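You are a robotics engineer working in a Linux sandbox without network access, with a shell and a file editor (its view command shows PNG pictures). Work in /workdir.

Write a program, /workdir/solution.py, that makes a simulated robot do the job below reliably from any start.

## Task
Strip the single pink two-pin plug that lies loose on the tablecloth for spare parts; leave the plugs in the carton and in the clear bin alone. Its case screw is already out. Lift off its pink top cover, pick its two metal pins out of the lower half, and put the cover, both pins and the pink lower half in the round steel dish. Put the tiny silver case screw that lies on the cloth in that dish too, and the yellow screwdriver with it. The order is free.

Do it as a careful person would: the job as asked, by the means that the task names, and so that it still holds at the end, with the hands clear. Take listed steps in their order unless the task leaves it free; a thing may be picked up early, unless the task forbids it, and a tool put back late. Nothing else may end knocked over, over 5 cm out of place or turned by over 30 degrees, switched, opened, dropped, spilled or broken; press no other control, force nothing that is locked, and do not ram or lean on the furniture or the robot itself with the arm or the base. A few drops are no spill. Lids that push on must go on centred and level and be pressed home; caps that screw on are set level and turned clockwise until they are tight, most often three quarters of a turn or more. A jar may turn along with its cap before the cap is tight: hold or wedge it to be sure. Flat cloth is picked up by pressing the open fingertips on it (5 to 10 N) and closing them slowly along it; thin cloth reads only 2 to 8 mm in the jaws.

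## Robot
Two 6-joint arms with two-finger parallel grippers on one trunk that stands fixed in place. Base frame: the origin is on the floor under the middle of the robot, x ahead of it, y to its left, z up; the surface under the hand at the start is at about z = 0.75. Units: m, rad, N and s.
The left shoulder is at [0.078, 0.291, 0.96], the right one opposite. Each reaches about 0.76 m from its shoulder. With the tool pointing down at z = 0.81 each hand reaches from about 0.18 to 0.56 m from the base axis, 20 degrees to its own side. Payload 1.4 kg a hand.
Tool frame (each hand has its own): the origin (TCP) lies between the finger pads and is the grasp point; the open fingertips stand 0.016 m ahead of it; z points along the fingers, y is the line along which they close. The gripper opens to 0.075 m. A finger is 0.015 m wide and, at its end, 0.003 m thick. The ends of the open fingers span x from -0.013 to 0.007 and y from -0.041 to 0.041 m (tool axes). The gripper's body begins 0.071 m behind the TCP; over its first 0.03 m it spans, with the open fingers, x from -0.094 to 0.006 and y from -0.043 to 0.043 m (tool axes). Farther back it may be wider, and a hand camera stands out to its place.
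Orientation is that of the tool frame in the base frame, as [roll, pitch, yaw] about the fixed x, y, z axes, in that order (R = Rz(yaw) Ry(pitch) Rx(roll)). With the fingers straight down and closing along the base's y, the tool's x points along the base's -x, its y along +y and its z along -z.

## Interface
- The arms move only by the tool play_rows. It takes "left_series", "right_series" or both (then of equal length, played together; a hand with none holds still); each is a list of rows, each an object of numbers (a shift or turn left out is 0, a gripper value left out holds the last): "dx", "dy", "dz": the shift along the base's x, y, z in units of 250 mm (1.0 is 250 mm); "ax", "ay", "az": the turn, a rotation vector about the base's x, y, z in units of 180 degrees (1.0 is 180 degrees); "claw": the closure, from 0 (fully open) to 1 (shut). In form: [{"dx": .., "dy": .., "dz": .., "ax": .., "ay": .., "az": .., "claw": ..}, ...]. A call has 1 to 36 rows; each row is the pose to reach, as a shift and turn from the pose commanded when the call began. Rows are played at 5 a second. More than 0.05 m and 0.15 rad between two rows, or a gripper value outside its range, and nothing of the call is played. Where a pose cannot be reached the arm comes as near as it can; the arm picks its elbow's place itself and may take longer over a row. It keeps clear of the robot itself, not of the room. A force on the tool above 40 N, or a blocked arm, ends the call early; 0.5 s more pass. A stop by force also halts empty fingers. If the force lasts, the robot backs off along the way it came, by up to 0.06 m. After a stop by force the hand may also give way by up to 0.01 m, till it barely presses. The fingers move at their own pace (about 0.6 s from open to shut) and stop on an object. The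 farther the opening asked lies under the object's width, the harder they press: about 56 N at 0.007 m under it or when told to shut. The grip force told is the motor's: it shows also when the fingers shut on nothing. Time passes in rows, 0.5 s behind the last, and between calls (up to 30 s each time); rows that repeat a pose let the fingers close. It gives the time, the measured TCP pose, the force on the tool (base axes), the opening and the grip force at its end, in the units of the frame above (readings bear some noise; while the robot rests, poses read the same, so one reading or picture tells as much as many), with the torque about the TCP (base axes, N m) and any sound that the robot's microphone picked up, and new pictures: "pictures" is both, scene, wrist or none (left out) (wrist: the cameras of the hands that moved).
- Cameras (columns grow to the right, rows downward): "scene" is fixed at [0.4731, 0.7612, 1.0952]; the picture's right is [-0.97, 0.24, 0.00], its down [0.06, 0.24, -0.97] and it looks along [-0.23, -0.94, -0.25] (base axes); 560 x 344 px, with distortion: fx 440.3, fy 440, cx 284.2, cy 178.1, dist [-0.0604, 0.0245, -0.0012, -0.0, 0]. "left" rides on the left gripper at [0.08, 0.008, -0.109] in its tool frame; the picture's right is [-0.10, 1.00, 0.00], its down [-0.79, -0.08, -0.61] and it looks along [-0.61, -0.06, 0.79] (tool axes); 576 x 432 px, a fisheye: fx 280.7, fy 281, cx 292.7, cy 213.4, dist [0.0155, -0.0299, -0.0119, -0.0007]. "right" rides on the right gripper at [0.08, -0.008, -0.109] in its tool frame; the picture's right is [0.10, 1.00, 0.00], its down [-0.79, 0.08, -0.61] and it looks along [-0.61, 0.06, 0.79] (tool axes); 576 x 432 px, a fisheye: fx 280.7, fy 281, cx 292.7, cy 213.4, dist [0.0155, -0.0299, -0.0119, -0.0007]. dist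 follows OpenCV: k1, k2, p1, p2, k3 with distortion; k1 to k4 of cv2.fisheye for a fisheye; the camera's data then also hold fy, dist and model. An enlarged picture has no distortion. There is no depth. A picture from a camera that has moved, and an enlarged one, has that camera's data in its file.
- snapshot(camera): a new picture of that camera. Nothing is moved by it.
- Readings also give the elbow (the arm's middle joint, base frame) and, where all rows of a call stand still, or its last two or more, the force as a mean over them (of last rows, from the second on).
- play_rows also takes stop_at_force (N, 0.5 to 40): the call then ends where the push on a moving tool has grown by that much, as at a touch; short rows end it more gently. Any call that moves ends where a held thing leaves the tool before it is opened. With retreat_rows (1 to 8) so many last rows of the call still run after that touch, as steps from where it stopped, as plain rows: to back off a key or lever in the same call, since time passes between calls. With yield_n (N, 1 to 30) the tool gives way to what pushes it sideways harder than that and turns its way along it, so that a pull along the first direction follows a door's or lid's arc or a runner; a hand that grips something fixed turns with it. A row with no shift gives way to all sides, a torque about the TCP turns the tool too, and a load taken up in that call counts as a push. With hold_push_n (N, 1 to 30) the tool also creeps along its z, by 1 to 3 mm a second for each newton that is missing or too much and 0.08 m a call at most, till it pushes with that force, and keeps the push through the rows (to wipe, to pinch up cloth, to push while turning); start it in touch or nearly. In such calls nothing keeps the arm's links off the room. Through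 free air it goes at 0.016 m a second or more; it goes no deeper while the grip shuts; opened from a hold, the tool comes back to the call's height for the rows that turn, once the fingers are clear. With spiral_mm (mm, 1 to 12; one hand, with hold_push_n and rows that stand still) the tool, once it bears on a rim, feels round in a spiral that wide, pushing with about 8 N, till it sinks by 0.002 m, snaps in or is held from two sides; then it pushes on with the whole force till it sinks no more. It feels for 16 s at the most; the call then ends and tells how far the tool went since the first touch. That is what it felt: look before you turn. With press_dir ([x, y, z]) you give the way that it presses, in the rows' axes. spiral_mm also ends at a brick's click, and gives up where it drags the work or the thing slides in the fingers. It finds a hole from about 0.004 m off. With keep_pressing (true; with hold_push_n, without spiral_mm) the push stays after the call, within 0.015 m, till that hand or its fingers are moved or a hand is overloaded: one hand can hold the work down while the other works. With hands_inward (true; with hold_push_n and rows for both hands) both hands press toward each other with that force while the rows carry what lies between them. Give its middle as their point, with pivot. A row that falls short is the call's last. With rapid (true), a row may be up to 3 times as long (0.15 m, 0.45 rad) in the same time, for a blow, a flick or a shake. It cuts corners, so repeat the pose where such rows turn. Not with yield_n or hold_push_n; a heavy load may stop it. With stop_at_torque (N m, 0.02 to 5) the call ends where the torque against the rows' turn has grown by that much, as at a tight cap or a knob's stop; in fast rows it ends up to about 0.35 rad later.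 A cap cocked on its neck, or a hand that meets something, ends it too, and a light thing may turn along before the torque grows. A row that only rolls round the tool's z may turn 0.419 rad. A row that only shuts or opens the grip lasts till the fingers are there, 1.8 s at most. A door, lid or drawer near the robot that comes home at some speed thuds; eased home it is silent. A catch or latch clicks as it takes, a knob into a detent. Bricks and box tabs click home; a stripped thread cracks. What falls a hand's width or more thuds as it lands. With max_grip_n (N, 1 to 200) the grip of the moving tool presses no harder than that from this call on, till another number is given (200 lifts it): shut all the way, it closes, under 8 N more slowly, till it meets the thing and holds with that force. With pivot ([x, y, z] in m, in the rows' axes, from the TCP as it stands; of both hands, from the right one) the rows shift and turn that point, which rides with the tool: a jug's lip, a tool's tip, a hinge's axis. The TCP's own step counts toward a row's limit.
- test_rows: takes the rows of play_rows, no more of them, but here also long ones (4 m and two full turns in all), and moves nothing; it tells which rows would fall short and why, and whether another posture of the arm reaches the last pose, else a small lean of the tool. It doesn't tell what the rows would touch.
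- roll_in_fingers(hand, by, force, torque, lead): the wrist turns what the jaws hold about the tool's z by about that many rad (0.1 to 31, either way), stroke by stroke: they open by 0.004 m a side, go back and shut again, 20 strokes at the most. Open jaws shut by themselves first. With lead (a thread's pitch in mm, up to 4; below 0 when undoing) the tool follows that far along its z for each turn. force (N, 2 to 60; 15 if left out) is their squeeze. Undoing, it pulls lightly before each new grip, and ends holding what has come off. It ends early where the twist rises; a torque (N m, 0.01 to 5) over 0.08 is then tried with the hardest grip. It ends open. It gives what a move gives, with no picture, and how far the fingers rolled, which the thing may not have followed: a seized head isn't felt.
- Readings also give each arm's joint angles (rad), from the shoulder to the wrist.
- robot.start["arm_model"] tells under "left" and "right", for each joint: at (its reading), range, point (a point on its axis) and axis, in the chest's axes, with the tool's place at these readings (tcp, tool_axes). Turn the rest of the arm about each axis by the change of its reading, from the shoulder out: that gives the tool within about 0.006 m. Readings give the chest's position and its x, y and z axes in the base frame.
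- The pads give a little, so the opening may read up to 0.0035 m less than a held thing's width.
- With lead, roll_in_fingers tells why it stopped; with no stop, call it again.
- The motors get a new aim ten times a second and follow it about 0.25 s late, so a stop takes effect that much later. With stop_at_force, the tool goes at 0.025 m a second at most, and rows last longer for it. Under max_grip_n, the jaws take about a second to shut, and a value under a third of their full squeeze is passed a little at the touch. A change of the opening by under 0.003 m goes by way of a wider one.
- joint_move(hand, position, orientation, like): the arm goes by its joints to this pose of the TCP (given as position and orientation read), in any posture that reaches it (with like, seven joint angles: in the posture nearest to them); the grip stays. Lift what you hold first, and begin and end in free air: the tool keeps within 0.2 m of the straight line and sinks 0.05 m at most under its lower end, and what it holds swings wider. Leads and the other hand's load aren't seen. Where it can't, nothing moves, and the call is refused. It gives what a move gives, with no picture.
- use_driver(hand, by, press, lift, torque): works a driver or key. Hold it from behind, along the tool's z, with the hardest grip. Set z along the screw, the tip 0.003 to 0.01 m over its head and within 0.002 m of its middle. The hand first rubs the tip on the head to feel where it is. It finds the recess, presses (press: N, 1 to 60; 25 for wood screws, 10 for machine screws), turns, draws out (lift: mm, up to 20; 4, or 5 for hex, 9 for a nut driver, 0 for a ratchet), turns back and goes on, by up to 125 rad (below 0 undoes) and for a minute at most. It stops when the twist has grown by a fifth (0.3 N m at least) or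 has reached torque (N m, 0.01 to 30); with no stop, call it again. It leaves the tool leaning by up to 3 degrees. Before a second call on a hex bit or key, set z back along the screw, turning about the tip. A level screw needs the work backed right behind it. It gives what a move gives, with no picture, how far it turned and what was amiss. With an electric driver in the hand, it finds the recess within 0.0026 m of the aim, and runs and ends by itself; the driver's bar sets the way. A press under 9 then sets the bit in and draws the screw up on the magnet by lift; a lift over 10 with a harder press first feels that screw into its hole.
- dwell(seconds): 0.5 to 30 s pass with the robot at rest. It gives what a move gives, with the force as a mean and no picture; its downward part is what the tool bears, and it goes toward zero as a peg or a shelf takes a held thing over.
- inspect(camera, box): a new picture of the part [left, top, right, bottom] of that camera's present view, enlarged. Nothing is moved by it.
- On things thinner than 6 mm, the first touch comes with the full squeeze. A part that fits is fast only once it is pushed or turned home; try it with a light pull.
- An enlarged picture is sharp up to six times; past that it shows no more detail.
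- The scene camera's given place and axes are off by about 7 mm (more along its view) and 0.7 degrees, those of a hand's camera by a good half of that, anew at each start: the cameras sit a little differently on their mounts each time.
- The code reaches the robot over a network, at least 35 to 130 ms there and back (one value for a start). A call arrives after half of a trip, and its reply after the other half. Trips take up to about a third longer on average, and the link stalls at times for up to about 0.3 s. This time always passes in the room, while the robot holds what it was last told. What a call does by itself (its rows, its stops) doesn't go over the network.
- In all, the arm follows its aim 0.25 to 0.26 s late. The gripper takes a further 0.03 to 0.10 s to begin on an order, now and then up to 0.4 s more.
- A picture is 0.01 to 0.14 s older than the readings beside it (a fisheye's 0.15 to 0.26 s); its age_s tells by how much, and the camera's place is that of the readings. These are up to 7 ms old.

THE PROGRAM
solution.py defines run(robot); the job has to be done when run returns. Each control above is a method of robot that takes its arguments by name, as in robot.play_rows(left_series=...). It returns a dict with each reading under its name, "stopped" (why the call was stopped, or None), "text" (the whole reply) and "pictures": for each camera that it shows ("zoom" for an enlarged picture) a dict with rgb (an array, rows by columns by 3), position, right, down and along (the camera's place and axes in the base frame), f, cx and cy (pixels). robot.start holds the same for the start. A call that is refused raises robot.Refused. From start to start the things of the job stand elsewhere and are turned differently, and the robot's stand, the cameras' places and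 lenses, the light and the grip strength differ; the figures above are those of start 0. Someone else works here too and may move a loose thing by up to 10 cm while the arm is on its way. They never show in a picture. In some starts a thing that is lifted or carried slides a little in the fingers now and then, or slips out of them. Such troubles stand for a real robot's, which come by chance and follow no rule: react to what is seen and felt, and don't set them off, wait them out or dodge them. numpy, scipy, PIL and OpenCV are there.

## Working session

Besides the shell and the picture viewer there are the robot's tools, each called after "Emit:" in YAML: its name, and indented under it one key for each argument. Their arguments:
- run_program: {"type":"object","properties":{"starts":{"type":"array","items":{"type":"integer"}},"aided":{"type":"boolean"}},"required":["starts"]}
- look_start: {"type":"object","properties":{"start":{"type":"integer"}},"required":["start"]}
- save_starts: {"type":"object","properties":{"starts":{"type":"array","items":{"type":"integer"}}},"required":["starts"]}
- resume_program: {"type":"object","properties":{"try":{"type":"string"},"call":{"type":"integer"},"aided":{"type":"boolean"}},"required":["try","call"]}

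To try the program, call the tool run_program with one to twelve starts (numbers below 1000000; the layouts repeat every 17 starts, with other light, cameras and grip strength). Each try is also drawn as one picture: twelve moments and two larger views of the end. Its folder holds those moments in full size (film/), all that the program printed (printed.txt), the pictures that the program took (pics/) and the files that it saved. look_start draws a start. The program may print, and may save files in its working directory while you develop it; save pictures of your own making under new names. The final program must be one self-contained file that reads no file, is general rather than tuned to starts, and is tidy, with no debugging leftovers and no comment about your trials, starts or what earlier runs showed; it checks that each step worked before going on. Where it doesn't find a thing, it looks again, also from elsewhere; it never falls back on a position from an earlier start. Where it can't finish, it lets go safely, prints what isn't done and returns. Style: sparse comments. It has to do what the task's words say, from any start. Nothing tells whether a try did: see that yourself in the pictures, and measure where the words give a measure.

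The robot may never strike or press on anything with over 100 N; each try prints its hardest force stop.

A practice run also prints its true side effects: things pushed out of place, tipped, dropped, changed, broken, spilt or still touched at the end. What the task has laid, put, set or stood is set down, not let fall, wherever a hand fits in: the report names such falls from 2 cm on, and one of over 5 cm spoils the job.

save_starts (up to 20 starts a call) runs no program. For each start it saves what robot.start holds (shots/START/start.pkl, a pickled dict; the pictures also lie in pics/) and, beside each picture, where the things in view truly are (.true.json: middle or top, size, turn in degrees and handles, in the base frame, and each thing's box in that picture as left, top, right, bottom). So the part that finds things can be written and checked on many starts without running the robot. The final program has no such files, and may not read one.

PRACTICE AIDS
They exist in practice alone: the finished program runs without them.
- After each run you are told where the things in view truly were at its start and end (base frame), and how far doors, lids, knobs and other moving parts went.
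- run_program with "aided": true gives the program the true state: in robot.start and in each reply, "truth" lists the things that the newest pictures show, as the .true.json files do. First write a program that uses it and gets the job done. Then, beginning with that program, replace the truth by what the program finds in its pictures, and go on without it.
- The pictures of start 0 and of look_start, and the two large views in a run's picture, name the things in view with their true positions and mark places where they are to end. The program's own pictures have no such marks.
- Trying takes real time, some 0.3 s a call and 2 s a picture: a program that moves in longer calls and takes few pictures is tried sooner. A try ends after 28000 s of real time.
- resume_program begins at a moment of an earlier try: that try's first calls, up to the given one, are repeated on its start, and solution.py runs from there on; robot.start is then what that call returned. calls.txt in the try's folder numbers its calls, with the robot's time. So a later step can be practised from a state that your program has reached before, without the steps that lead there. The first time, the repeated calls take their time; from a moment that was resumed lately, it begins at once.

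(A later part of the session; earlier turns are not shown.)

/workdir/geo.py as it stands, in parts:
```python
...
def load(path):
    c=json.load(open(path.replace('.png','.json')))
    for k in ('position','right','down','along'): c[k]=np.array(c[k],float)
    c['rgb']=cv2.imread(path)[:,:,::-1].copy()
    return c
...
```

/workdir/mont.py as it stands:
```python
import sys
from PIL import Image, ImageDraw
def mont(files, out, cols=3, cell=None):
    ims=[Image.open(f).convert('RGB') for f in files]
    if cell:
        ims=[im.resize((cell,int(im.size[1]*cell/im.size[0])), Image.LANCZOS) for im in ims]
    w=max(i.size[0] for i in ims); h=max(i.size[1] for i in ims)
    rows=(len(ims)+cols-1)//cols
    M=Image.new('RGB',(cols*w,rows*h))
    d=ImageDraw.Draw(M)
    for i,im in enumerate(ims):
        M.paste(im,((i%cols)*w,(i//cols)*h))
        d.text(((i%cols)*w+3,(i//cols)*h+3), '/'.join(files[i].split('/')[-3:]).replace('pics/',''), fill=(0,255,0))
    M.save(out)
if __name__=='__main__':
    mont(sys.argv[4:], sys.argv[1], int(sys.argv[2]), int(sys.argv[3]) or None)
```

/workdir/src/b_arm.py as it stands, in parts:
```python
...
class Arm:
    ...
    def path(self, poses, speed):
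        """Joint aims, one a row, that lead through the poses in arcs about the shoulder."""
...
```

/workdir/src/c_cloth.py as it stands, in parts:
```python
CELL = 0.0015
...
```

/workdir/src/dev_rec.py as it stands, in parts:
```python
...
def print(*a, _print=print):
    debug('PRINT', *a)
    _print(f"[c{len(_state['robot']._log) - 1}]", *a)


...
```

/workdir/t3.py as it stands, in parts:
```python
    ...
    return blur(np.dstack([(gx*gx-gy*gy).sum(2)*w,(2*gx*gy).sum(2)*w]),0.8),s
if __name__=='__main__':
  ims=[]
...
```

```bash
cd /workdir && cat src/e_rig.py src/f_plan.py src/dev_rec.py
```

```text
# Survey poses of the left hand (x, y, z, yaw, pitch); the right hand's are mirrored.
SURVEY = [(0.40, 0.16, 0.93, -0.3, 0.0), (0.38, 0.13, 0.86, 0.7, 0.0), (0.53, 0.14, 0.88, -0.2, 0.45),
          (0.48, 0.34, 0.92, 0.5, 0.15), (0.33, 0.33, 0.85, -1.2, -0.1), (0.29, 0.17, 0.90, -0.5, -0.25)]
PARK = (0.27, 0.33, 0.95, 0.0, 0.0)


def hand_pose(arm, x, y, z, yaw, pitch):
    return np.array([x, arm.side * y, z]), attitude(arm.side * yaw, pitch)


class Rig:
    """The robot, moving and seeing in the frame of the cloth map."""

    def __init__(self, robot):
        self.robot = robot
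        self.arms = [Arm(robot.start, name) for name in ('left', 'right')]
        self.cloth, self.views = ClothMap([]), []
        self.bare = self.table = None

    def other(self, arm):
        return self.arms[arm.side > 0]

    def play(self, aims, **options):
        """Plays joint aims {arm: rows}."""
        count = max(map(len, aims.values()))
        aims = {arm: list(q) + [q[-1]] * (count - len(q)) for arm, q in aims.items()}
        for first in range(0, count, 36):
            series = {arm.name + '_series': arm.rows(q[first:first + 36], arm.opening) for arm, q in aims.items()}
            reply = self.robot.play_rows(**series, pictures='none', **options)
            stopped = reply['stopped']
            for arm in self.arms:
                arm.read(reply)
            for arm, q in aims.items():
                arm.aim = q[first:first + 36][-1]
                if stopped or np.abs(arm.aim - arm.q).max() > 0.12:
                    arm.aim, stopped = arm.q.copy(), stopped or 'the arm fell short'
            if stopped:
                raise Trouble(stopped)

    def move(self, arm, *poses, speed=0.03):
        aims = arm.path(poses, speed)
        self.play({arm: aims + aims[-1:]})

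    def grip(self, arm, opening, **options):
        arm.opening = min(opening, FULL_OPEN)
        self.play({arm: [arm.aim] * 3}, **options)

    def settle(self, arm, p, R, within):
        """Nudges the fingertips to the pose; an error across the pads counts less."""
        for tries in range(8):
            miss = norm((p - arm.pose[0]) @ attitude(angles_of(R)[0]) * [0.5, 1, 1])
            if miss < within * (1 + 0.1 * tries):
                break
            self.play({arm: [arm.nudge(p, R)]})
        debug('settled', tries, (arm.pose[0] - p) @ R * 1000)
        return miss

    def place_view(self, arm, picture):
        view = View(picture)
        view.t, view.R = arm.camera(arm.q)[:2]
        p, R = arm.pose
        for side, k in grid((-1, 1), range(len(FINGER) - 1)):
            view.hide(p + finger_points(np.linspace(*FINGER[k:k + 2, 0], 3), side, max(arm.width, 0)) @ R.T)
        view.hide(p + grid((0.008, -0.04, -0.09), (-0.05, 0, 0.05), (-0.075, -0.12)) @ R.T)
        if arm.load is not None:
            view.hide(p + arm.load @ R.T)
        slack = 0.001 if arm.measured else 0.01
        view.clear = cv2.erode(view.clear, disc(1 + slack * view.focal[0] / 0.15))
        return view

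    def snapshot(self, arm):
        arm.wide = self.place_view(arm, self.robot.snapshot(camera=arm.name)['pictures'][arm.name])
        return arm.wide

    def look(self, arm):
        """A hand picture, located on the cloth; the arm learns its true place from it."""
        view, before = self.snapshot(arm), arm.pose[0]
        view.located = self.cloth.locate(view) or self.cloth.locate(view, rough=True)
        if view.located:
            arm.learn(view)
        debug('look', arm.name, view.located, (arm.pose[0] - before) * 1000)
        return view

    def enlarge(self, arm, u, size):
        u = np.clip(u, size, arm.wide.size - size)
        box = [int(x) for x in np.r_[u - size, u + size]]
        return self.robot.inspect(camera=arm.name, box=box)['pictures']['zoom']

    def zoom(self, arm, point, half):
        """An enlarged picture that reaches about half metres to each side of the point."""
        wide = arm.wide
        wide.t, wide.R = arm.camera(arm.q)[:2]
        return self.place_view(arm, self.enlarge(arm, wide.project(point), np.clip(half * wide.per_metre(point), 48, 100)))

    def measure_fingers(self, arm):
        ends = np.array([(-0.012, s * FULL_OPEN / 2, 0) for s in (-1, 1)]) @ arm.mount[0] + arm.tip_in_camera
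        arm.measure_fingers([View(self.enlarge(arm, u, 58)) for u in arm.wide.pixels(ends)])

    def survey(self):
        """Maps the cloth with both hands and finds the arms' errors."""
        shots = []
        for k in range(-1, len(SURVEY)):
            if k >= 0:
                aims = {arm: arm.path([hand_pose(arm, *SURVEY[k if arm.side > 0 else -1 - k])], 0.035)
                        for arm in self.arms}
                self.play({arm: q + q[-1:] * 2 for arm, q in aims.items()})
            for arm in self.arms:
                picture = (self.robot.start if k < 0 else self.robot.snapshot(camera=arm.name))['pictures'][arm.name]
                arm.wide = View(picture)
                if not arm.measured:
                    self.measure_fingers(arm)
                arm.wide = self.place_view(arm, picture)
                shots.append((arm, arm.q, arm.wide))
        self.calibrate(shots)

    def calibrate(self, shots):
        """Joins the survey's pictures, given as (arm, joint angles, view), into the map."""
        views = [view for _, _, view in shots]
        for _ in range(2):
            counts = adjust_bundle(views, [features_of(*pattern_of(view)) for view in views], match_features, 0.001)
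            debug('features', counts)
        views = [view for view, count in zip(views, counts) if count > 30]
        for _ in range(2):
            table = ClothMap(views).table()[1]
            marks = [(pattern, weight * table) for pattern, weight in map(pattern_of, views)]
            counts = adjust_bundle(views, marks, lambda a, b: match_patches(a, b, 4, 20, 0.8), 0.0003)
            views = [view for view, count in zip(views, counts) if count > 50]
            debug('matches', counts)
        for arm in self.arms:
            arm.sightings = [(q, view.t, view.R) for owner, q, view in shots if owner is arm and view in views]
            if not arm.sightings or not arm.measured:
                raise Trouble(f"the {arm.name} hand's camera could not be calibrated")
        gauge = fit_arms(self.arms)
        self.views = views
        for view in self.views:
            view.t, view.R = regauge(gauge, view.t, view.R)
        self.cloth = ClothMap(self.views)
        self.bare, self.table = self.cloth.table()


def along(slack):
    """Turns of the hand that put the pads along a thing or nearly so, with their costs."""
    return [(k * np.pi + s * slack, 0.7 * abs(s)) for s in (0, -1, 1) for k in (0, 1)]


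CRUISE = RIM + 0.016
SHELL_HOLDS = [(0.006, 0, 0.028, 0), (0.006, np.pi, 0.028, 0), (0, np.pi / 2, 0.043, 1), (0, -np.pi / 2, 0.043, 1)]
# For each shape: the ways to hold it (place along it, turn, width, cost), the height of the pads' middle
# and of the fingertips over its base, the most that the fingers may lean sideways, and the squeeze.
GRIPS = {'plug': (SHELL_HOLDS, 0.013, 0.0098, 0.0, 20),
         'shell': (SHELL_HOLDS, 0.005, 0.0015, 0.0, 20),
         'pin': ([(0, t, 0.006, cost) for t, cost in along(0.25)], 0.004, 0.001, 0.3, 20),
         'screw': ([(0, t, 0.005, cost) for t, cost in along(0.3)], 0.0025, 0.0, 0.1, 15),
         'upright screw': ([(0, t, 0.005, 0) for t in np.arange(0, 6.2, 0.3)], 0.012, 0.005, 0.2, 15),
         'screwdriver': ([(x, t, 0.017, 30 * abs(x) + cost) for x in (0.002, -0.012) for t, cost in along(0.15)],
                         0.0085, 0.0015, 0.3, 35)}


class Hold:
    """A fingertip pose for gripping or letting go."""

    def __init__(self, cost, arm, p, R, width, opening):
        self.cost, self.arm, self.p, self.R, self.width, self.opening = cost, arm, p, R, width, opening


def relief(things, dish, margin):
    """The heights of what stands on the table, grown sideways by the margin."""
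    away = norm(cell_points(np.moveaxis(np.indices(MAP_SHAPE), 0, -1)) - dish, axis=-1)
    heights = np.interp(away, [FLOOR_RADIUS, 0.0705, RIM_RADIUS], [FLOOR, RIM, RIM], right=TABLE).astype(np.float32)
    for thing in things:
        points = thing.points()
        cells = np.clip(np.round(cells_of(points)).astype(int), 0, np.array(MAP_SHAPE) - 1)
        np.maximum.at(heights, tuple(cells.T), points[:, 2])
    return cv2.dilate(heights, disc(margin / CELL))


def touch_height(heights, points, p, R):
    """The fingertips' height at which points that ride with the hand meet the heights, for each pose."""
    offsets = points @ np.swapaxes(R, -1, -2)
    return (on_map(heights, p[..., None, :] + offsets) - offsets[..., 2]).max(-1)


def cruising(p, R, load=None):
    """The place over p at which the open hand and its load pass over everything."""
    points = hand_points(FULL_OPEN) if load is None else np.r_[hand_points(0.03), load]
    lowest = (points @ np.swapaxes(R, -1, -2))[..., 2].min(-1)
    return np.concatenate([p[..., :2], np.maximum(p[..., 2] + 0.02, CRUISE - lowest)[..., None]], -1)


def posture_cost(arm, p, R, load=None):
    """Infinite where the pose, or the one over it, is out of reach; high where the elbow is nearly straight."""
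    q, ok = arm.reach(p, R, margin=0.06)
    ok &= arm.reach(cruising(p, R, load), R)[1]
    twist = wrap(angles_of(R)[:, 0] - arm.bearing(p))
    return np.where(ok, (twist / 2.2) ** 2 + (np.maximum(0.8 - q[:, 2], 0) / 0.25) ** 2, np.inf)


def plan_grip(arms, thing, others, dish):
    """The best way to take the thing, with the way on to the dish in mind."""
    holds, middle, low, lean, _ = GRIPS[thing.shape]
    choice, pitch, roll, gap = grid(range(len(holds)), np.arange(-0.3, 0.71, 0.1), span(lean + 0.01, 0.1), (0.016, 0.01)).T
    place, turned, width, cost = np.array(holds)[choice.astype(int)].T
    R, opening = attitude(thing.yaw + turned, pitch, roll), width + gap
    point = thing.p + place[:, None] * heading(thing.yaw) + middle * UP
    rise = low - middle + 0.0055 * np.abs(np.sin(pitch)) + opening / 2 * np.abs(np.sin(roll))
    p = point + R[:, :, 2] * (rise / R[:, 2, 2])[:, None]
    cost = cost + (pitch / 0.45) ** 2 + (roll / 0.2) ** 2 + (gap < 0.015)
    for margin, penalty in ((0.0015, 30), (0.004, 3), (0.008, 1)):
        heights = relief(others, dish, margin)
        heights[heights <= TABLE] -= 0.005
        for size in np.unique(opening):
            same = opening == size
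            cost[same] += penalty * (touch_height(heights, hand_points(size), p[same], R[same]) > p[same, 2] - margin / 2)
    plans = []
    for arm in arms:
        needed = (arm.radius(dish) - 0.48) / 0.23
        carry = 6 if needed > 0.6 else np.minimum((np.maximum(needed - pitch, 0) / 0.3) ** 2, 6) + max(needed, 0)
        total = cost + carry + posture_cost(arm, p, R)
        k = np.argmin(total)
        plans.append(Hold(total[k], arm, p[k], R[k], width[k], opening[k]))
    best = min(plans, key=lambda plan: plan.cost)
    debug('grip plan', thing.shape, [round(plan.cost, 1) for plan in plans], best.arm.name, best.p, np.degrees(angles_of(best.R)).round(), best.opening)
    if not np.isfinite(best.cost):
        raise Trouble(f'the {thing.kind} is out of reach')
    return best


def plan_release(grip, thing, others, dish, spots, spot_cost):
    """The best way to set the held thing down at one of the spots, or None."""
    arm, random = grip.arm, np.random.default_rng(0)
    opening = grip.width + 0.008
    load = (thing.points(0.006) - grip.p) @ grip.R
    middle = (thing.p + SHAPES[thing.shape][0][-1] / 2 * UP - grip.p) @ grip.R
    _, pitch, roll = angles_of(grip.R)
    tight, roomy = (relief(others, dish, margin) for margin in (0.0045, 0.009))
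    count = 5000
    spot = spots[random.integers(len(spots), size=count)]
    x = np.c_[spot[:, :2], random.uniform(-1.7, 1.7, count), pitch + random.uniform(-0.4, 0.7, count) * random.integers(2, size=count),
              roll * random.choice([0, 0.5, 1], count)]
    best = None
    for spread in (1.0, 0.4, 0):
        x[:, 3] = np.clip(x[:, 3], -0.35, 0.7)
        spot = np.c_[x[:, :2], np.full(len(x), spots[0, 2])]
        R = attitude(arm.bearing(spot) + x[:, 2], x[:, 3], x[:, 4])
        p = spot - R @ middle
        lowest = [np.maximum(touch_height(heights, load, p, R), touch_height(heights, hand_points(opening), p, R))
                  for heights in (tight, roomy)]
        fall = lowest[0] - p[:, 2] - SHAPES[thing.shape][0][-1] / 2
        p[:, 2] = lowest[0] + 0.0015
        cost = fall / 0.003 + np.minimum((lowest[1] - lowest[0]) / 0.005, 1.5) + spot_cost(p[:, None] + load @ np.swapaxes(R, 1, 2))
        cost += ((x[:, 3] - pitch) / 0.4) ** 2 + ((x[:, 4] - roll) / 0.2) ** 2 + np.where(fall > 0.017, np.inf, 0)
        order = np.argsort(cost + (x[:, 2] / 2.2) ** 2 + 20 * np.maximum(arm.radius(p) - 0.5 - 0.23 * x[:, 3], 0) ** 0.5)[:400]
        cost = cost[order] + posture_cost(arm, p[order], R[order], load)
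        k = order[np.argmin(cost)]
        if not np.isfinite(cost.min()):
            break
        best = Hold(cost.min(), arm, p[k], R[k], grip.width, opening)
        debug_fall = fall[k]
        elite = x[order[np.argsort(cost)[:10]]]
        x = np.r_[elite, np.repeat(elite, 100, 0) + spread * random.normal(size=(1000, 5)) * [0.004, 0.004, 0.15, 0.05, 0]]
    if best:
        debug('release plan', round(best.cost, 1), best.p - dish * [1, 1, 0], np.degrees(angles_of(best.R)).round(), 'fall', round(debug_fall * 1000, 1))
    return best


import pickle as _pickle, time as _time, traceback as _tb
np.set_printoptions(precision=3, suppress=True, linewidth=200, legacy='1.25')
_state = dict(robot=None, lines=[], views=[], t0=_time.process_time())


def debug(*a):
    r = _state['robot']
    _state['lines'].append(f'[c{len(r._log) - 1} p{r._pic}] ' + ' '.join(str(x) for x in a))


def print(*a, _print=print):
    debug('PRINT', *a)
    _print(f"[c{len(_state['robot']._log) - 1}]", *a)


def dev_look(job, arm, thing):
    if DEV_LOOKS:
        job.rig.look(arm)
        job.rig.zoom(arm, arm.pose[0] if arm.load is not None else thing.p, 0.04)
        if arm.load is not None and thing.p[2] > TABLE:
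            job.rig.zoom(arm, thing.p, 0.04)


class Recorder:
    def __init__(self, robot):
        self._robot, self._log, self._pic = robot, [], 0
        self.Refused = robot.Refused
        self.start = robot.start
        self._keep('start', {}, robot.start)

    def _keep(self, name, args, r):
        light = {k: v for k, v in r.items() if k != 'pictures'}
        light['pictures'] = {c: {k: v for k, v in p.items() if k != 'rgb'} for c, p in (r.get('pictures') or {}).items()}
        self._pic += bool(r.get('pictures'))
        self._log.append((name, args, light))
        if r.get('stopped'):
            debug('STOPPED', r['stopped'], '|', r['text'][:300])

    def __getattr__(self, name):
        def call(**args):
            r = getattr(self._robot, name)(**args)
            self._keep(name, args, r)
            return r
        return call


_place = Rig.place_view
def _place_view(self, arm, picture):
    view = _place(self, arm, picture)
    view.call, view.arm, view.tip, view.held = len(self.robot._log) - 1, arm.name, arm.pose, arm.load is not None
    _state['views'].append(view)
    for old in _state['views'][14:-6]: old.cache = {}
    return view
Rig.place_view = _place_view


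def run(robot):
    robot = _state['robot'] = Recorder(robot)
    job = Job(robot)
    try:
        job.do()
        print('stored', [t.kind for t in job.stored])
    except Exception:
        print(_tb.format_exc()[-900:])
    finally:
        views = [dict({k: x for k, x in v.__dict__.items() if k not in ('rgb', 'cache', 'clear')}, clear=cv2.imencode('.png', v.clear)[1]) for v in _state['views']]
        _pickle.dump(dict(log=robot._log, views=views, dish=job.dish, things=[t.__dict__ for t in job.stored + job.lying]), open('log.pkl', 'wb'))
        debug('cpu', round(_time.process_time() - _state['t0']))
        open('debug.txt', 'w').write('\n'.join(_state['lines']) + '\n')
```

```bash
cd /workdir && cat src/g_job.py; cat replay.py
```

```text
NEEDED = {'shell': 2, 'pin': 2, 'screw': 1, 'screwdriver': 1}
SMALL = ('pin', 'screw')


def count(things, kind):
    return sum(thing.kind == kind or 2 * (kind == 'shell' and thing.kind == 'plug') for thing in things)


def family(thing):
    return 'shell' if thing.kind == 'plug' else thing.kind


class Job:
    def __init__(self, robot):
        self.rig = Rig(robot)
        self.dish = None
        self.lying, self.stored = [], []
        self.last_seen = {}

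    def on_table(self, p, slack=0.0):
        near = np.array([on_map(self.rig.table, p + slack * heading(a)) for a in np.arange(6.0)]).max(0) > 0
        reach = np.min([arm.radius(p) for arm in self.rig.arms], 0) < 0.66
        return near & reach & (norm((p - self.dish)[..., :2], axis=-1) > RIM_RADIUS)

    def unseen(self, kinds):
        return [kind for kind in kinds if count(self.lying + self.stored, kind) < NEEDED[kind]]

    def note(self, thing):
        same = [old for old in self.lying if family(old) == family(thing) and norm(old.p - thing.p) < 0.015]
        if all(old.score <= thing.score for old in same):
            self.lying = [old for old in self.lying if old not in same] + [thing]

    def large_things(self, view, kinds):
        def allowed(p):
            return self.on_table(p, 0.06)

        return ((find_plugs(view, allowed) if 'shell' in kinds else [])
                + (find_screwdrivers(view, allowed) if 'screwdriver' in kinds else []))

    def hide_known(self, view, kinds=('plug', 'shell', 'screwdriver')):
        view.hide(dish_points(self.dish))
        for thing in self.lying + self.stored:
            if thing.kind in kinds:
                for points in thing.boxes(0.002):
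                    view.hide(points)
        return view

    # Moving about

    def travel(self, arm, p, R):
        """Goes up, across and down to the pose, with the other hand out of the way."""
        other = self.rig.other(arm)
        rest = hand_pose(other, *PARK)
        if norm(other.pose[0] - rest[0]) > 0.03:
            other.opening = FULL_OPEN
            self.rig.move(other, *self.rise(other), rest, speed=0.04)
        self.rig.move(arm, *self.rise(arm), (np.maximum(p, cruising(p - UP, R, arm.load)), R))

    def rise(self, arm):
        p, R = arm.pose
        high = cruising(p - UP, R, arm.load)
        return [(high, R)] if high[2] > p[2] + 0.006 else []

    def look_over(self, point, twist=0.0, distance=0.11):
        """Brings a hand's camera over the point and takes a picture."""
        options = []
        for arm in self.rig.arms:
            pitch = np.arange(-0.2, 0.75, 0.05)
            R = attitude(arm.bearing(point) + twist, pitch)
            p = point - distance * R[:, :, 2]
            p[:, 2] = np.maximum(p[:, 2], CRUISE + 0.015)
            cost = pitch + 0.3 * posture_cost(arm, p, R) + 0.5 * norm(arm.pose[0] - point)
            options.append((cost.min(), arm, p[np.argmin(cost)], R[np.argmin(cost)]))
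        cost, arm, p, R = min(options, key=lambda option: option[0])
        if not np.isfinite(cost):
            return None
        arm.opening = FULL_OPEN
        self.travel(arm, p, R)
        view = self.rig.look(arm)
        if view.located:
            self.rig.cloth.add(view)
            self.rig.table = self.rig.table | self.rig.cloth.table()[1]
        return arm

    # Finding things

    def search(self, kinds, around, reach=0.7, twist=0.0):
        """Looks over the table, from the given point outwards, till things of these kinds are found."""
        cells = grid(np.arange(0.1, 0.75, 0.015), np.arange(-0.7, 0.75, 0.015), [TABLE + 0.005])
        distance = norm((cells - around)[:, :2], axis=1)
        done, tried, arm = distance > reach, [], None
        for _ in range(60):
            missing = self.unseen(kinds)
            todo = ~done & self.on_table(cells)
            for thing in self.lying:
                todo &= (norm(cells[:, None, :2] - thing.points(0.01)[:, :2], axis=2) > 0.008).all(1)
            if not missing or not todo.any():
                break
            near = np.zeros_like(todo) if arm is None else todo & self.well_seen(arm.wide, cells)
            near &= distance < distance[todo].min() + 0.06
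            target = np.flatnonzero(near if near.any() else todo)
            target = target[np.argmin(distance[target])]
            middle = cells[todo & (norm(cells - cells[target], axis=1) < 0.08)].mean(0)
            if not near.any():
                arm = self.look_over((middle + cells[target]) / 2, twist)
                if arm is not None:
                    for thing in self.large_things(arm.wide, missing):
                        self.note(thing)
                    self.hide_known(arm.wide)
            done[target] = True
            if arm is None:
                done |= norm(cells - cells[target], axis=1) < 0.04
            elif not set(missing) & set(SMALL):
                done |= self.well_seen(arm.wide, cells) & arm.wide.sees(cells, 50)
            else:
                tile = self.hide_known(self.rig.zoom(arm, middle, 0.09))
                done |= self.well_seen(tile, cells)
                self.examine(arm, tile, tried)

    @staticmethod
    def well_seen(view, points):
        return view.sees(points, 25) & ((view.t[2] - TABLE) / ((points - view.t) ** 2).sum(-1) > 2.1)

    def examine(self, arm, tile, tried):
        """Takes a closer look at each sharp spot of the tile."""
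        for pixels, _, _ in sharp_spots(tile):
            point = tile.ground(pixels.mean(0), TABLE + 0.005)
            known = [thing.points(0.01) for thing in self.lying] + tried
            if (tile.t[2] - TABLE) / norm(point - tile.t) ** 2 < 1.9 or not self.on_table(point):
                continue
            if all(norm((points - point)[..., :2], axis=-1).min() > 0.008 for points in known):
                tried.append(point)
                for thing in find_small(self.hide_known(self.rig.zoom(arm, point, 0.035))):
                    if self.on_table(thing.p):
                        debug('found', thing.shape, thing.p, round(np.degrees(thing.yaw)))
                        self.note(thing)

    def find(self, kind):
        for twist in (0.0, 0.9, -0.9):
            self.search([kind], self.last_seen[kind], twist=twist) if not count(self.lying, kind) else None
            found = [thing for thing in self.lying if family(thing) == kind]
            if found:
                return max(found, key=lambda thing: thing.score)
        raise Trouble(f'the {kind} is not to be found')

    def follow_dish(self, view):
        """Finds the dish anew in the picture; False if it is not to be seen near its last place."""
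        for half in (0.012, 0.14):
            dish = find_dish([view], self.dish, half)
            if dish is not None:
                for thing in self.stored:
                    thing.p = thing.p + dish - self.dish
                self.dish = dish
                return True
        return False

    # Handling things

    def approach(self, thing):
        """Hovers over the thing till a picture from there bears the plan out."""
        for _ in range(4):
            others = [other for other in self.lying + self.stored if other is not thing]
            grip = plan_grip(self.rig.arms, thing, others, self.dish)
            arm = grip.arm
            if _ and arm is last.arm and norm(grip.p - last.p) < 0.012 and norm(turn_between(grip.R, last.R)) < 0.35:
                return thing, grip
            last, arm.opening = grip, FULL_OPEN
            self.travel(arm, grip.p, grip.R)
            view = self.rig.look(arm)
            self.lying.remove(thing)
            self.last_seen[family(thing)] = thing.p
            if thing.kind in SMALL:
                seen = find_small(self.hide_known(self.rig.zoom(arm, thing.p + 0.005 * UP, 0.04)))
            else:
                seen = self.large_things(view, [family(thing)])
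            seen = [new for new in seen if family(new) == family(thing) and self.on_table(new.p, 0.06)
                    and all(norm(new.p - old.p) > 0.015 for old in self.lying if family(old) == family(new))]
            if not seen:
                raise Trouble(f'the {thing.kind} is not where it was')
            before, thing = thing, min(seen, key=lambda new: norm(new.p - thing.p))
            debug('seen', thing.shape, thing.p, (thing.p - before.p) * 1000, round(np.degrees(wrap(thing.yaw - before.yaw))), round(thing.score, 2))
            self.lying.append(thing)
        raise Trouble(f'no steady view of the {thing.kind}')

    def take(self, thing, grip):
        arm, rig = grip.arm, self.rig
        arm.opening = grip.opening
        rig.move(arm, (cruising(grip.p - UP, grip.R), grip.R))
        rig.move(arm, (grip.p + 0.02 * UP, grip.R), (grip.p + 0.004 * UP, grip.R), speed=0.012)
        rig.look(arm)
        rig.move(arm, (grip.p, grip.R), speed=0.004)
        rig.settle(arm, grip.p, grip.R, 0.001)
        rig.grip(arm, 0.0, max_grip_n=GRIPS[thing.shape][-1])
        grip.p, grip.R = arm.pose
        debug('closed', round(arm.width * 1000, 1), 'at', grip.p, arm.force)
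        self.lying.remove(thing)
        if thing.kind == 'plug':
            self.lying.append(Thing('shell', thing.p, thing.yaw))
            thing = Thing('shell', thing.p, thing.yaw, base=TABLE + 0.008)
        if not grip.width - 0.0045 < arm.width < grip.width + 0.005:
            raise Trouble(f'the fingers missed the {thing.kind}')
        arm.load = (thing.points(0.006) - grip.p) @ grip.R
        rig.move(arm, (grip.p + 0.02 * UP, grip.R), speed=0.008)
        rig.move(arm, *self.rise(arm), speed=0.015)
        debug('lifted', round(arm.width * 1000, 1))
        dev_look(self, arm, thing)
        return thing

    def plan_into_dish(self, thing, grip):
        spots = self.dish + grid(span(0.056, 0.002), span(0.056, 0.002), [FLOOR - TABLE])
        across = heading(min(self.rig.arms, key=lambda arm: arm.radius(self.dish)).bearing(self.dish) + np.pi / 2)

        def spot_cost(points):
            """Keeps a lane free for the screwdriver."""
            if thing.kind == 'screwdriver':
                return 0
            return np.maximum(0.016 - np.abs((points - self.dish) @ across).min(1), 0) / 0.005

        spots = spots[norm((spots - self.dish)[:, :2], axis=1) < 0.056]
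        return plan_release(grip, thing, self.lying + self.stored, self.dish, spots, spot_cost)

    def plan_hand_over(self, thing, grip):
        """A place on the bare cloth from which the other arm can take the thing."""
        other = self.rig.other(grip.arm)
        free = cv2.erode(self.rig.bare, disc(0.025 / CELL)) & (relief(self.lying, self.dish, 0.035) <= TABLE)
        spots = grid(np.arange(0.15, 0.55, 0.004), span(0.3, 0.004), [TABLE])
        spots = spots[(on_map(free, spots) > 0) & (other.radius(spots) < 0.54) & (grip.arm.radius(spots) < 0.6)]

        def spot_cost(points):
            crowded = 5 * (on_map(free, points) == 0).mean(1) + 20 * (on_map(self.rig.table, points) == 0).any(1)
            return crowded + np.maximum(other.radius(points[:, 0]) - 0.42, 0) / 0.04

        return plan_release(grip, thing, self.lying + self.stored, self.dish, spots, spot_cost) if len(spots) else None

    def deliver(self, thing, grip):
        """Sets the held thing in the dish, or where the other arm can reach it."""
        arm, rig = grip.arm, self.rig
        for _ in range(4):
            dish, place = self.dish, self.plan_into_dish(thing, grip)
            in_dish = place is not None and place.cost < 12
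            if not in_dish:
                place = self.plan_hand_over(thing, grip) or grip
            self.travel(arm, place.p, place.R)
            view = rig.look(arm)
            if not in_dish:
                break
            if not self.follow_dish(view):
                raise Trouble('the dish is not where it was')
            if norm(self.dish - dish) < 0.004:
                place.p = place.p + self.dish - dish
                break
        rig.move(arm, (place.p + 0.012 * UP, place.R), speed=0.012)
        rig.move(arm, (place.p, place.R), speed=0.005)
        rig.settle(arm, place.p, place.R, 0.0018)
        debug('letting go', round(arm.width * 1000, 1), arm.force)
        if arm.width < grip.width - 0.0045:
            raise Trouble(f'the {thing.kind} has left the fingers')
        rig.grip(arm, arm.width + 0.009)
        p, R = arm.pose
        arm.load = None
        rig.move(arm, (p + 0.015 * UP, R), speed=0.008)
        rig.move(arm, *self.rise(arm), speed=0.02)
        axis = R @ grip.R.T @ heading(thing.yaw)
        left = Thing(thing.shape, p + R @ grip.R.T @ (thing.p - grip.p), np.arctan2(axis[1], axis[0]),
                     base=FLOOR if in_dish else TABLE)
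        (self.stored if in_dish else self.lying).append(left)
        dev_look(self, arm, left)

    def recover(self):
        for arm in self.rig.arms:
            try:
                if arm.opening < FULL_OPEN:
                    self.rig.grip(arm, max(arm.width, 0) + 0.009)
                arm.load = None
                if self.rise(arm):
                    self.rig.move(arm, *self.rise(arm), speed=0.015)
            except Trouble as trouble:
                print(trouble)

    def put_away(self, kind):
        for _ in range(4 * NEEDED[kind] + 4):
            if count(self.stored, kind) >= NEEDED[kind]:
                return
            try:
                thing, grip = self.approach(self.find(kind))
                self.deliver(self.take(thing, grip), grip)
            except Trouble as trouble:
                print(trouble)
                self.recover()

    def do(self):
        rig = self.rig
        rig.survey()
        self.dish = find_dish(rig.views[:8], np.array([0.4, -0.12]), 0.34)
        for view in rig.views:
            for thing in self.large_things(view, NEEDED):
                self.note(thing)
        debug('things', [(thing.shape, thing.p[:2], round(thing.score, 2)) for thing in self.lying])
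        plug = max([thing for thing in self.lying if family(thing) == 'shell'], key=lambda thing: thing.score)
        self.last_seen = dict.fromkeys(NEEDED, plug.p)
        self.search(NEEDED, plug.p)
        for kind in NEEDED:
            self.put_away(kind)
        for arm in rig.arms:
            rig.move(arm, *self.rise(arm), hand_pose(arm, *PARK))


import pickle, glob, cv2, numpy as np, os
def load_log(run):
    log=pickle.load(open(run+'/log.pkl','rb'))
    files=sorted(os.path.basename(f) for f in glob.glob(run+'/pics/*.png'))
    nums=sorted({f[:-4].split('_')[0] for f in files},key=int); k=0
    for name,args,r in log:
        if r['pictures']:
            for c,p in r['pictures'].items():
                p['file']=f'{run}/pics/{nums[k]}_{c}.png'; p['rgb']=cv2.imread(p['file'])[:,:,::-1].copy()
            k+=1
    return log
def truth_of(log):
    T={}
    for _,_,r in log:
        for t in r.get('truth') or []:
            if 'centre' in t: T[t['name'],tuple(np.round(t['centre'],2))]=t
    return list(T.values())
def save(p,im): cv2.imwrite(p,np.clip(im,0,255).astype(np.uint8)[:,:,::-1] if im.ndim==3 else np.clip(im,0,255).astype(np.uint8))
def tile(ims,cols):
    ims=[np.clip(i,0,255).astype(np.uint8) for i in ims]; ims=[np.dstack([i]*3) if i.ndim==2 else i for i in ims]
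    h=max(i.shape[0] for i in ims); w=max(i.shape[1] for i in ims); M=np.zeros((h*((len(ims)+cols-1)//cols),w*cols,3),np.uint8)
    for k,i in enumerate(ims): M[k//cols*h:k//cols*h+i.shape[0],k%cols*w:k%cols*w+i.shape[1]]=i
    return M
def source():
    return ''.join(open(f).read() for f in sorted(glob.glob('/workdir/src/[a-z]_*.py')))
def load_cal(run, G):
    c=pickle.load(open(run+'/cal.pkl','rb'))
    def mk(cls,d):
        o=cls.__new__(cls); o.__dict__.update(d); o.cache={}; return o
    return dict(arms=[mk(G['Arm'],a) for a in c['arms']],views=[mk(G['View'],v) for v in c['views']],later=[mk(G['View'],v) for v in c['later']],cloth=mk(G['ClothMap'],c['cloth']),truth=c['truth'])
```

```bash
cd /workdir && ls runs runs/007_start0 && head -c 9000 runs/007_start0/debug.txt
```

```text
runs:
002_start0
003_start0
003_start3
004_start12
005_start12
006_start0
006_start10
006_start3
006_start7
007_start0
007_start7

runs/007_start0:
calls.txt
debug.txt
film
film.png
log.pkl
pics
printed.txt
solution.py
[c2 p3] fingers left 0.51 [-7.8   2.6   3.75 -5.  ]
[c4 p5] fingers right 0.62 [ 1.104 -1.248  2.64  -4.8  ]
[c22 p17] features [2455. 3022. 2282. 1640. 1729.  999. 1260. 1443. 1617. 1733.  867. 1771. 1655. 2843.]
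[c22 p17] features [2583. 3424. 2449. 1933. 1984. 1167. 1494. 1543. 1695. 1830.  811. 1875. 1791. 3007.]
[c22 p17] matches [ 990. 1123.  819.  632.  607.  345.  437.  467.  465.  472.  323.  597.  640.  893.]
[c22 p17] matches [ 991. 1122.  819.  634.  608.  345.  438.  467.  465.  472.  322.  597.  642.  892.]
[c22 p17] dish 0.43 [ 0.422 -0.141]
[c22 p17] plug? [('plug', 0.61), ('shell', 0.54)] [0.448 0.024 0.75 ] 2.7
[c22 p17] plug? [('plug', 0.59), ('shell', 0.49)] [0.447 0.024 0.75 ] 2.45
[c22 p17] plug? [('plug', 0.58), ('shell', 0.47)] [0.447 0.024 0.75 ] 2.52
[c22 p17] plug? [('plug', 0.64), ('shell', 0.48)] [0.447 0.024 0.75 ] 2.52
[c22 p17] plug? [('plug', 0.59), ('shell', 0.46)] [0.448 0.024 0.75 ] 2.43
[c22 p17] things [('screwdriver', array([0.43 , 0.216]), 0.73), ('plug', array([0.447, 0.024]), 0.64)]
[c25 p18] look left True [ 1.321  1.124 -0.472]
[c27 p20] small? True [0.519 0.051 0.755] mm 32.7 9.4 brass 62
[c27 p20] found pin [0.516 0.061 0.75 ] -73
[c29 p22] small? True [ 0.568 -0.062  0.755] mm 30.7 12.3 brass 46
[c29 p22] found pin [ 0.576 -0.055  0.75 ] -159
[c34 p27] small? False [0.522 0.043 0.755] mm 16.3 6.6 brass 0
[c38 p31] small? False [0.522 0.042 0.755] mm 14.1 5.8 brass 0
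[c38 p31] small? False [ 0.558 -0.068  0.755] mm 9.6 6.6 brass 0
[c40 p32] look left True [-0.66   0.508 -1.016]
[c45 p36] look left True [-0.48  -2.014 -0.318]
[c49 p39] look left True [ 0.076 -0.303  1.168]
[c53 p42] look left True [ 1.887  1.741 -0.301]
[c57 p46] small? True [0.654 0.17  0.755] mm 14.1 9.2 brass 0
[c57 p46] small? True [0.628 0.125 0.755] mm 12.7 8.3 brass 0
[c57 p46] small? True [0.66  0.149 0.755] mm 10.0 5.4 brass 0
[c57 p46] small? True [0.665 0.129 0.755] mm 12.3 8.1 brass 0
[c57 p46] small? True [0.748 0.222 0.755] mm 10.6 5.2 brass 0
[c57 p46] small? False [0.67  0.115 0.755] mm 10.5 8.0 brass 0
[c57 p46] small? False [0.779 0.247 0.755] mm 14.9 7.3 brass 0
[c57 p46] small? False [0.837 0.317 0.755] mm 7.3 2.9 brass 0
[c57 p46] found screw [0.631 0.126 0.75 ] 84
[c57 p46] found upright screw [0.649 0.146 0.75 ] 0
[c57 p46] found screw [0.669 0.13  0.75 ] 146
[c58 p47] small? True [0.727 0.155 0.755] mm 17.4 8.9 brass 0
[c58 p47] small? False [0.684 0.097 0.755] mm 13.1 2.0 brass 16
[c58 p47] small? True [0.733 0.129 0.755] mm 14.1 9.6 brass 0
[c58 p47] small? False [0.714 0.091 0.755] mm 11.8 9.2 brass 0
[c58 p47] small? True [0.821 0.218 0.755] mm 18.1 9.3 brass 0
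[c58 p47] small? True [0.794 0.178 0.755] mm 19.6 10.5 brass 0
[c58 p47] small? True [0.766 0.135 0.755] mm 22.2 10.3 brass 0
[c58 p47] small? True [0.74  0.102 0.755] mm 19.3 14.5 brass 0
[c58 p47] small? True [0.827 0.183 0.755] mm 17.3 10.4 brass 0
[c58 p47] small? True [0.799 0.146 0.755] mm 15.0 11.2 brass 0
[c58 p47] small? False [0.773 0.097 0.755] mm 20.9 12.0 brass 0
[c58 p47] small? False [0.802 0.125 0.755] mm 10.5 4.5 brass 0
[c59 p48] small? False [0.79  0.182 0.755] mm 5.7 4.0 brass 0
[c59 p48] small? False [0.679 0.047 0.755] mm 3.3 1.9 brass 0
[c61 p50] grip plan plug [1.0, 0.3] right [0.454 0.024 0.761] [ 1. 11.  0.] 0.044
[c64 p51] look right True [-1.041 -1.336 -0.874]
[c64 p51] plug? [('plug', 0.6), ('shell', 0.52)] [0.447 0.024 0.75 ] 2.89
[c64 p51] seen plug [0.447 0.024 0.75 ] [ 0.084 -0.083  0.   ] 0 0.6
[c64 p51] grip plan plug [1.0, 0.3] right [0.454 0.024 0.761] [ 1. 11.  0.] 0.044
[c67 p52] look right True [-0.301  1.211  0.191]
[c74 p52] settled 6 [ 0.35  -0.088  0.268]
[c75 p52] closed 27.1 at [0.455 0.025 0.764] [-0.59 -0.3  -0.39]
[c77 p52] lifted 27.1
[c78 p53] look right True [-1.021 -0.258 -0.739]
[c80 p55] release plan 0.0 [ 0.021 -0.023  0.771] [26. 11.  0.] fall 0.0
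[c82 p56] look right True [1.307 0.516 0.477]
[c82 p56] dish 0.52 [ 0.422 -0.142]
[c88 p56] settled 4 [ 1.834  0.298 -2.317]
[c88 p56] letting go 27.1 [-0.8 -0.2  8.6]
[c92 p57] look right True [-0.207 -0.19  -0.159]
[c93 p58] grip plan shell [1.0, 0.3] right [0.454 0.024 0.753] [ 1. 11.  0.] 0.044
[c95 p59] look right True [ 0.525 -1.408  0.295]
[c95 p59] PRINT the shell is not where it was
[c97 p60] look right True [-0.18  -0.137 -0.599]
[c99 p61] look right True [-0.767  1.987 -0.058]
[c101 p62] look right True [-0.245 -1.055  0.791]
[c103 p63] look right True [-0.395  0.774 -0.364]
[c105 p64] look right True [ 1.595 -1.117 -0.052]
[c107 p65] look right True [-0.947  0.802  0.07 ]
[c110 p66] look left True [-0.487  0.512  0.22 ]
[c113 p67] look right True [ 0.4   -1.497  0.181]
[c115 p68] look right True [-0.745  2.168 -0.495]
[c117 p69] look right True [ 1.414 -2.583  0.609]
[c119 p70] look right True [-1.169  1.967 -0.415]
[c121 p71] look right True [-0.234  0.043  0.085]
[c123 p72] look right True [ 0.568  0.138 -0.085]
[c125 p73] look right True [ 1.309 -0.703 -0.324]
[c127 p74] look right True [-1.759  0.86   0.508]
[c130 p75] look left True [-0.037  0.023 -0.02 ]
[c132 p76] look left True [ 0.07  -0.7    0.022]
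[c134 p77] look left True [-0.437 -1.267 -0.708]
[c137 p78] look right True [ 0.79  -2.105  0.367]
[c139 p79] look right True [ 0.691  1.999 -0.776]
[c141 p80] look right True [-0.89   0.661 -0.   ]
[c144 p81] look left True [0.697 2.247 0.56 ]
[c146 p82] look left True [ 0.047 -0.436 -0.427]
[c149 p83] look right True [ 1.319 -1.277  0.505]
[c151 p84] look right True [-0.332  1.634 -0.3  ]
[c154 p85] look left True [-0.113  0.295  0.664]
[c156 p86] look left True [-0.001 -0.33  -0.299]
[c156 p86] plug? [('plug', 0.38), ('shell', 0.35)] [0.194 0.529 0.75 ] 1.94
[c159 p87] look right True [ 0.376 -0.82  -0.458]
[c161 p88] look right True [ 0.717  0.356 -0.246]
[c163 p89] look right True [-0.566 -2.23  -0.05 ]
[c166 p90] look left True [-0.949 -2.554 -0.771]
[c168 p91] look left True [1.395 2.461 0.578]
[c170 p92] look left True [-0.22   1.374  0.208]
[c172 p93] look left True [-1.31  -0.131 -1.456]
[c174 p94] look left True [ 1.301 -0.669  0.321]
[c174 p94] plug? [('plug', 0.36), ('shell', 0.37)] [0.228 0.319 0.75 ] 1.79
[c176 p95] look left True [-2.073 -1.998  0.665]
[c179 p96] look right True [-0.552 -0.243  0.53 ]
[c181 p97] look right True [-0.093  1.125 -0.749]
[c183 p98] look right True [-0.208  0.169  0.368]
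[c186 p99] look left True [ 1.652  1.878 -0.6  ]
[c189 p100] look right True [ 0.845 -1.639  0.046]
[c191 p100] PRINT the arm fell short
[c193 p101] look left True [-0.152 -0.068 -0.25 ]
[c195 p102] look left True [-0.875 -2.29   0.603]
[c197 p103] look left True [ 1.559  1.922 -0.67 ]
[c200 p104] look right True [-0.228  0.599 -0.076]
[c202 p105] look right True [-0.712  1.764 -0.305]
[c204 p106] look right True [ 0.099 -0.653  0.336]
[c206 p107] look right True [ 1.122 -1.875  0.185]
[c208 p108] look right True [-1.125  1.87  -0.584]
[c211 p109] look left True [-0.299 -0.081  1.021]
[c214 p110] look right True [ 0.723 -2.132  0.601]
[c217 p111] look left True [ 0.362 -0.028  0.02 ]
[c220 p112] look right True [ 0.683  1.12  -0.226]
[c222 p113] look right True [-1.256  1.112  0.127]
[c225 p114] look left True [-0.988  0.457 -0.057]
[c227 p115] look left True [ 0.246 -0.077 -0.603]
[c229 p116] look left True [-0.95  -1.374 -0.332]
[c231 p117] look left True [1.687 0.502 0.341]
[c231 p117] plug? [('plug', 0.37), ('shell', 0.42)] [0.206 0.327 0.75 ] 1.74
[c233 p118] look left True [-0.137 -0.939  1.43 ]
[c235 p119] look left True [-0.584 -0.113 -0.253]
[c237 p120] look left True [-0.82  -0.033 -0.98 ]
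[c237 p120] plug? [('plug', 0.33), ('shell', 0.38)] [ 0.588 -0.067  0.75 ] 1.97
[c240 p121] look right True [ 0.803 -2.025  0.04 ]
[c243 p122] look left True [0.954 2.172 1.142]
[c246 p123] look right True [ 0.416 -0.252 -0.381]
[c249 p124] look left True [ 0.372 -0.64  -0.419]
[c252 p125] look right True [0.378 1.365 0.097]
[c254 p126] look right True [-0.983  0.922  0.088]
[c256 p127] look right True [ 0.558 -0.274 -0.406]
[c259 p128] look left True [ 0.222 -0.033 -0.134]
[c259 p128] plug? [('plug', 0.33), ('shell', 0.39)] [0.603 0.427 0.75 ] 1.82
[c259 p128] plug? [('plug', 0.41), ('shell', 0.51)] [0.686 0.404 0.75 ] 1.88
[c259 p128] grip plan shell [2.8, inf] left [0.68  0.405 0.755] [-9. 40. -0.] 0.044
[c261 p129] look left True [ 0.51  -3.028  0.14 ]
[c261 p129] PRINT the shell is not where it was
[c263 p130] look left True [-0.685  3.81  -2.554]
[c265 p131] look left True [0.107 0.006 2.292]
[c267 p132] look left True [-0.743 -3.047 -0.651]
[c269 p133] look left True [0.166 0.039 1.404]
[c271 p134] look left True [-0.061  2.138 -1.401]
[c271 p134] plug? [('plug', 0.36), ('shell', 0.32)] [0.328 0.57  0.75 ] 1.7
[c273 p135] look left True [ 0.751 -0.105  1.194]
[c275 p136] look left True [-0.357 -0.088 -1.09 ]
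[c277 p137] look left True [ 0.224 -1.764  0.01 ]
[c279 p138] look left True [0.622 1.424 0.757]
[c281 p139] look left True [-0.402  0.172 -0.762]
[c283 p140] look left True [-0.155 -0.717  0.515]
[c28
```

```bash
cd /workdir && ls runs/007_start0/pics | sed -n '50,66p' && python3 mont.py /tmp/m1.png 3 576 runs/007_start0/pics/05[1-9]*.png
```

```text
034_zoom.png
035_zoom.json
035_zoom.png
037_zoom.json
037_zoom.png
038_zoom.json
038_zoom.png
039_zoom.json
039_zoom.png
040_zoom.json
040_zoom.png
041_zoom.json
041_zoom.png
042_zoom.json
042_zoom.png
043_zoom.json
043_zoom.png
```

View /tmp/m1.png

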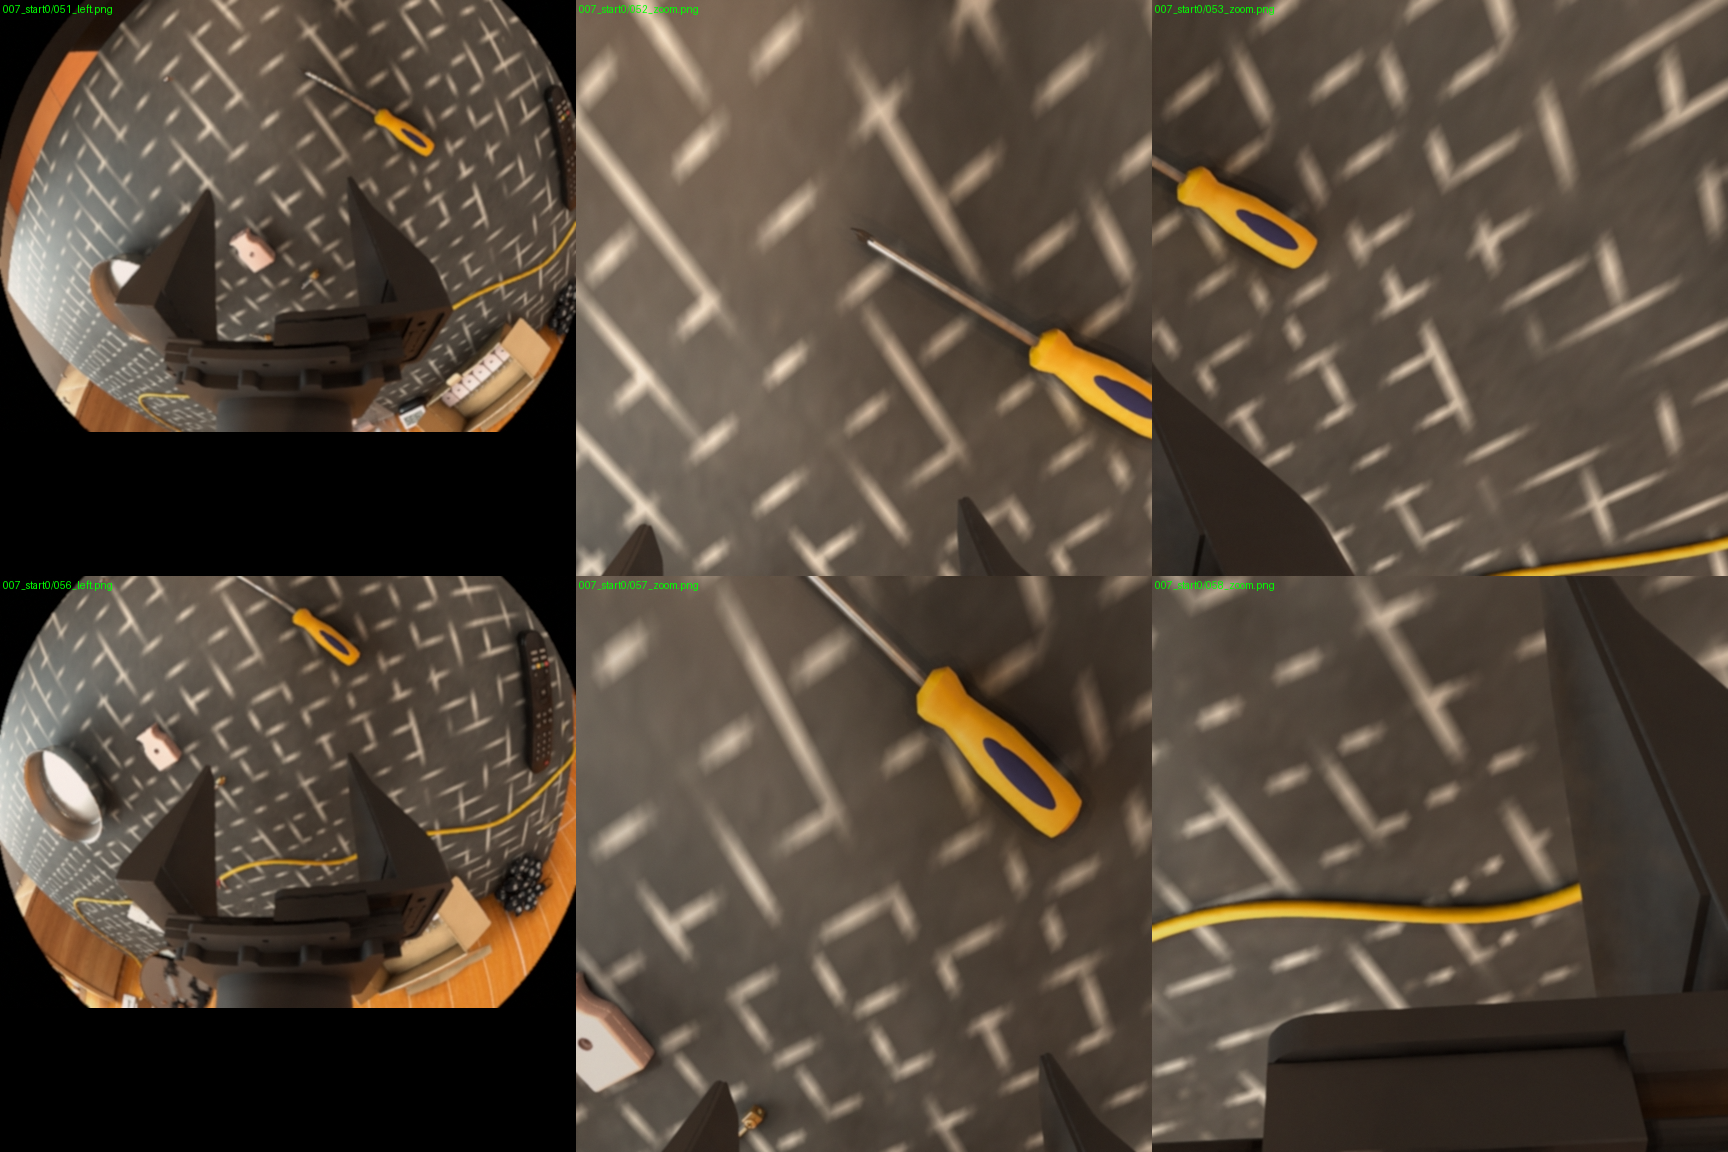

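```bash
cd /workdir && cat > pv.py <<'EOF'
#!/usr/bin/env python3
"""pv.py RUN COLS CELL call call-call ... : montage of the pictures taken at these calls -> /tmp/pv.png"""
import sys, pickle, glob, os, cv2, numpy as np
def files_by_call(run):
    log=pickle.load(open(run+'/log.pkl','rb')); log=log['log'] if isinstance(log,dict) else log
    files=sorted(os.path.basename(f) for f in glob.glob(run+'/pics/*.png'))
    nums=sorted({f[:-4].split('_')[0] for f in files},key=int); k=0; out={}
    need=sum(1 for l in log if l[2]['pictures'])
    k=len(nums)-need
    for c,(name,args,r) in enumerate(log):
        if r['pictures']:
            out[c]=[f'{run}/pics/{nums[k]}_{cam}.png' for cam in r['pictures']]; k+=1
    return out
if __name__=='__main__':
    run,cols,cell=sys.argv[1],int(sys.argv[2]),int(sys.argv[3])
    if not os.path.isdir(run): run='runs/'+run
    F=files_by_call(run); sel=[]
    for a in sys.argv[4:]:
        lo,hi=(map(int,a.split('-')) if '-' in a else (int(a),int(a)))
        sel+=[(c,f) for c in range(lo,hi+1) for f in F.get(c,[])]
    ims=[]
    for c,f in sel:
        im=cv2.imread(f); s=cell/max(im.shape[:2]); im=cv2.resize(im,None,fx=s,fy=s,interpolation=cv2.INTER_AREA if s<1 else cv2.INTER_CUBIC)
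        cv2.putText(im,f'c{c}',(3,14),0,0.5,(0,255,0),1); ims.append(im)
    rows=[ims[i:i+cols] for i in range(0,len(ims),cols)]
    M=np.zeros((sum(max(i.shape[0] for i in r) for r in rows),cols*cell,3),np.uint8); y=0
    for r in rows:
        for j,i in enumerate(r): M[y:y+i.shape[0],j*cell:j*cell+i.shape[1]]=i
        y+=max(i.shape[0] for i in r)
    cv2.imwrite('/tmp/pv.png',M); print([c for c,_ in sel])
EOF
python3 pv.py 007_start0 3 520 67-95
```

```text
[67, 78, 79, 80, 82, 92, 93, 95]
```

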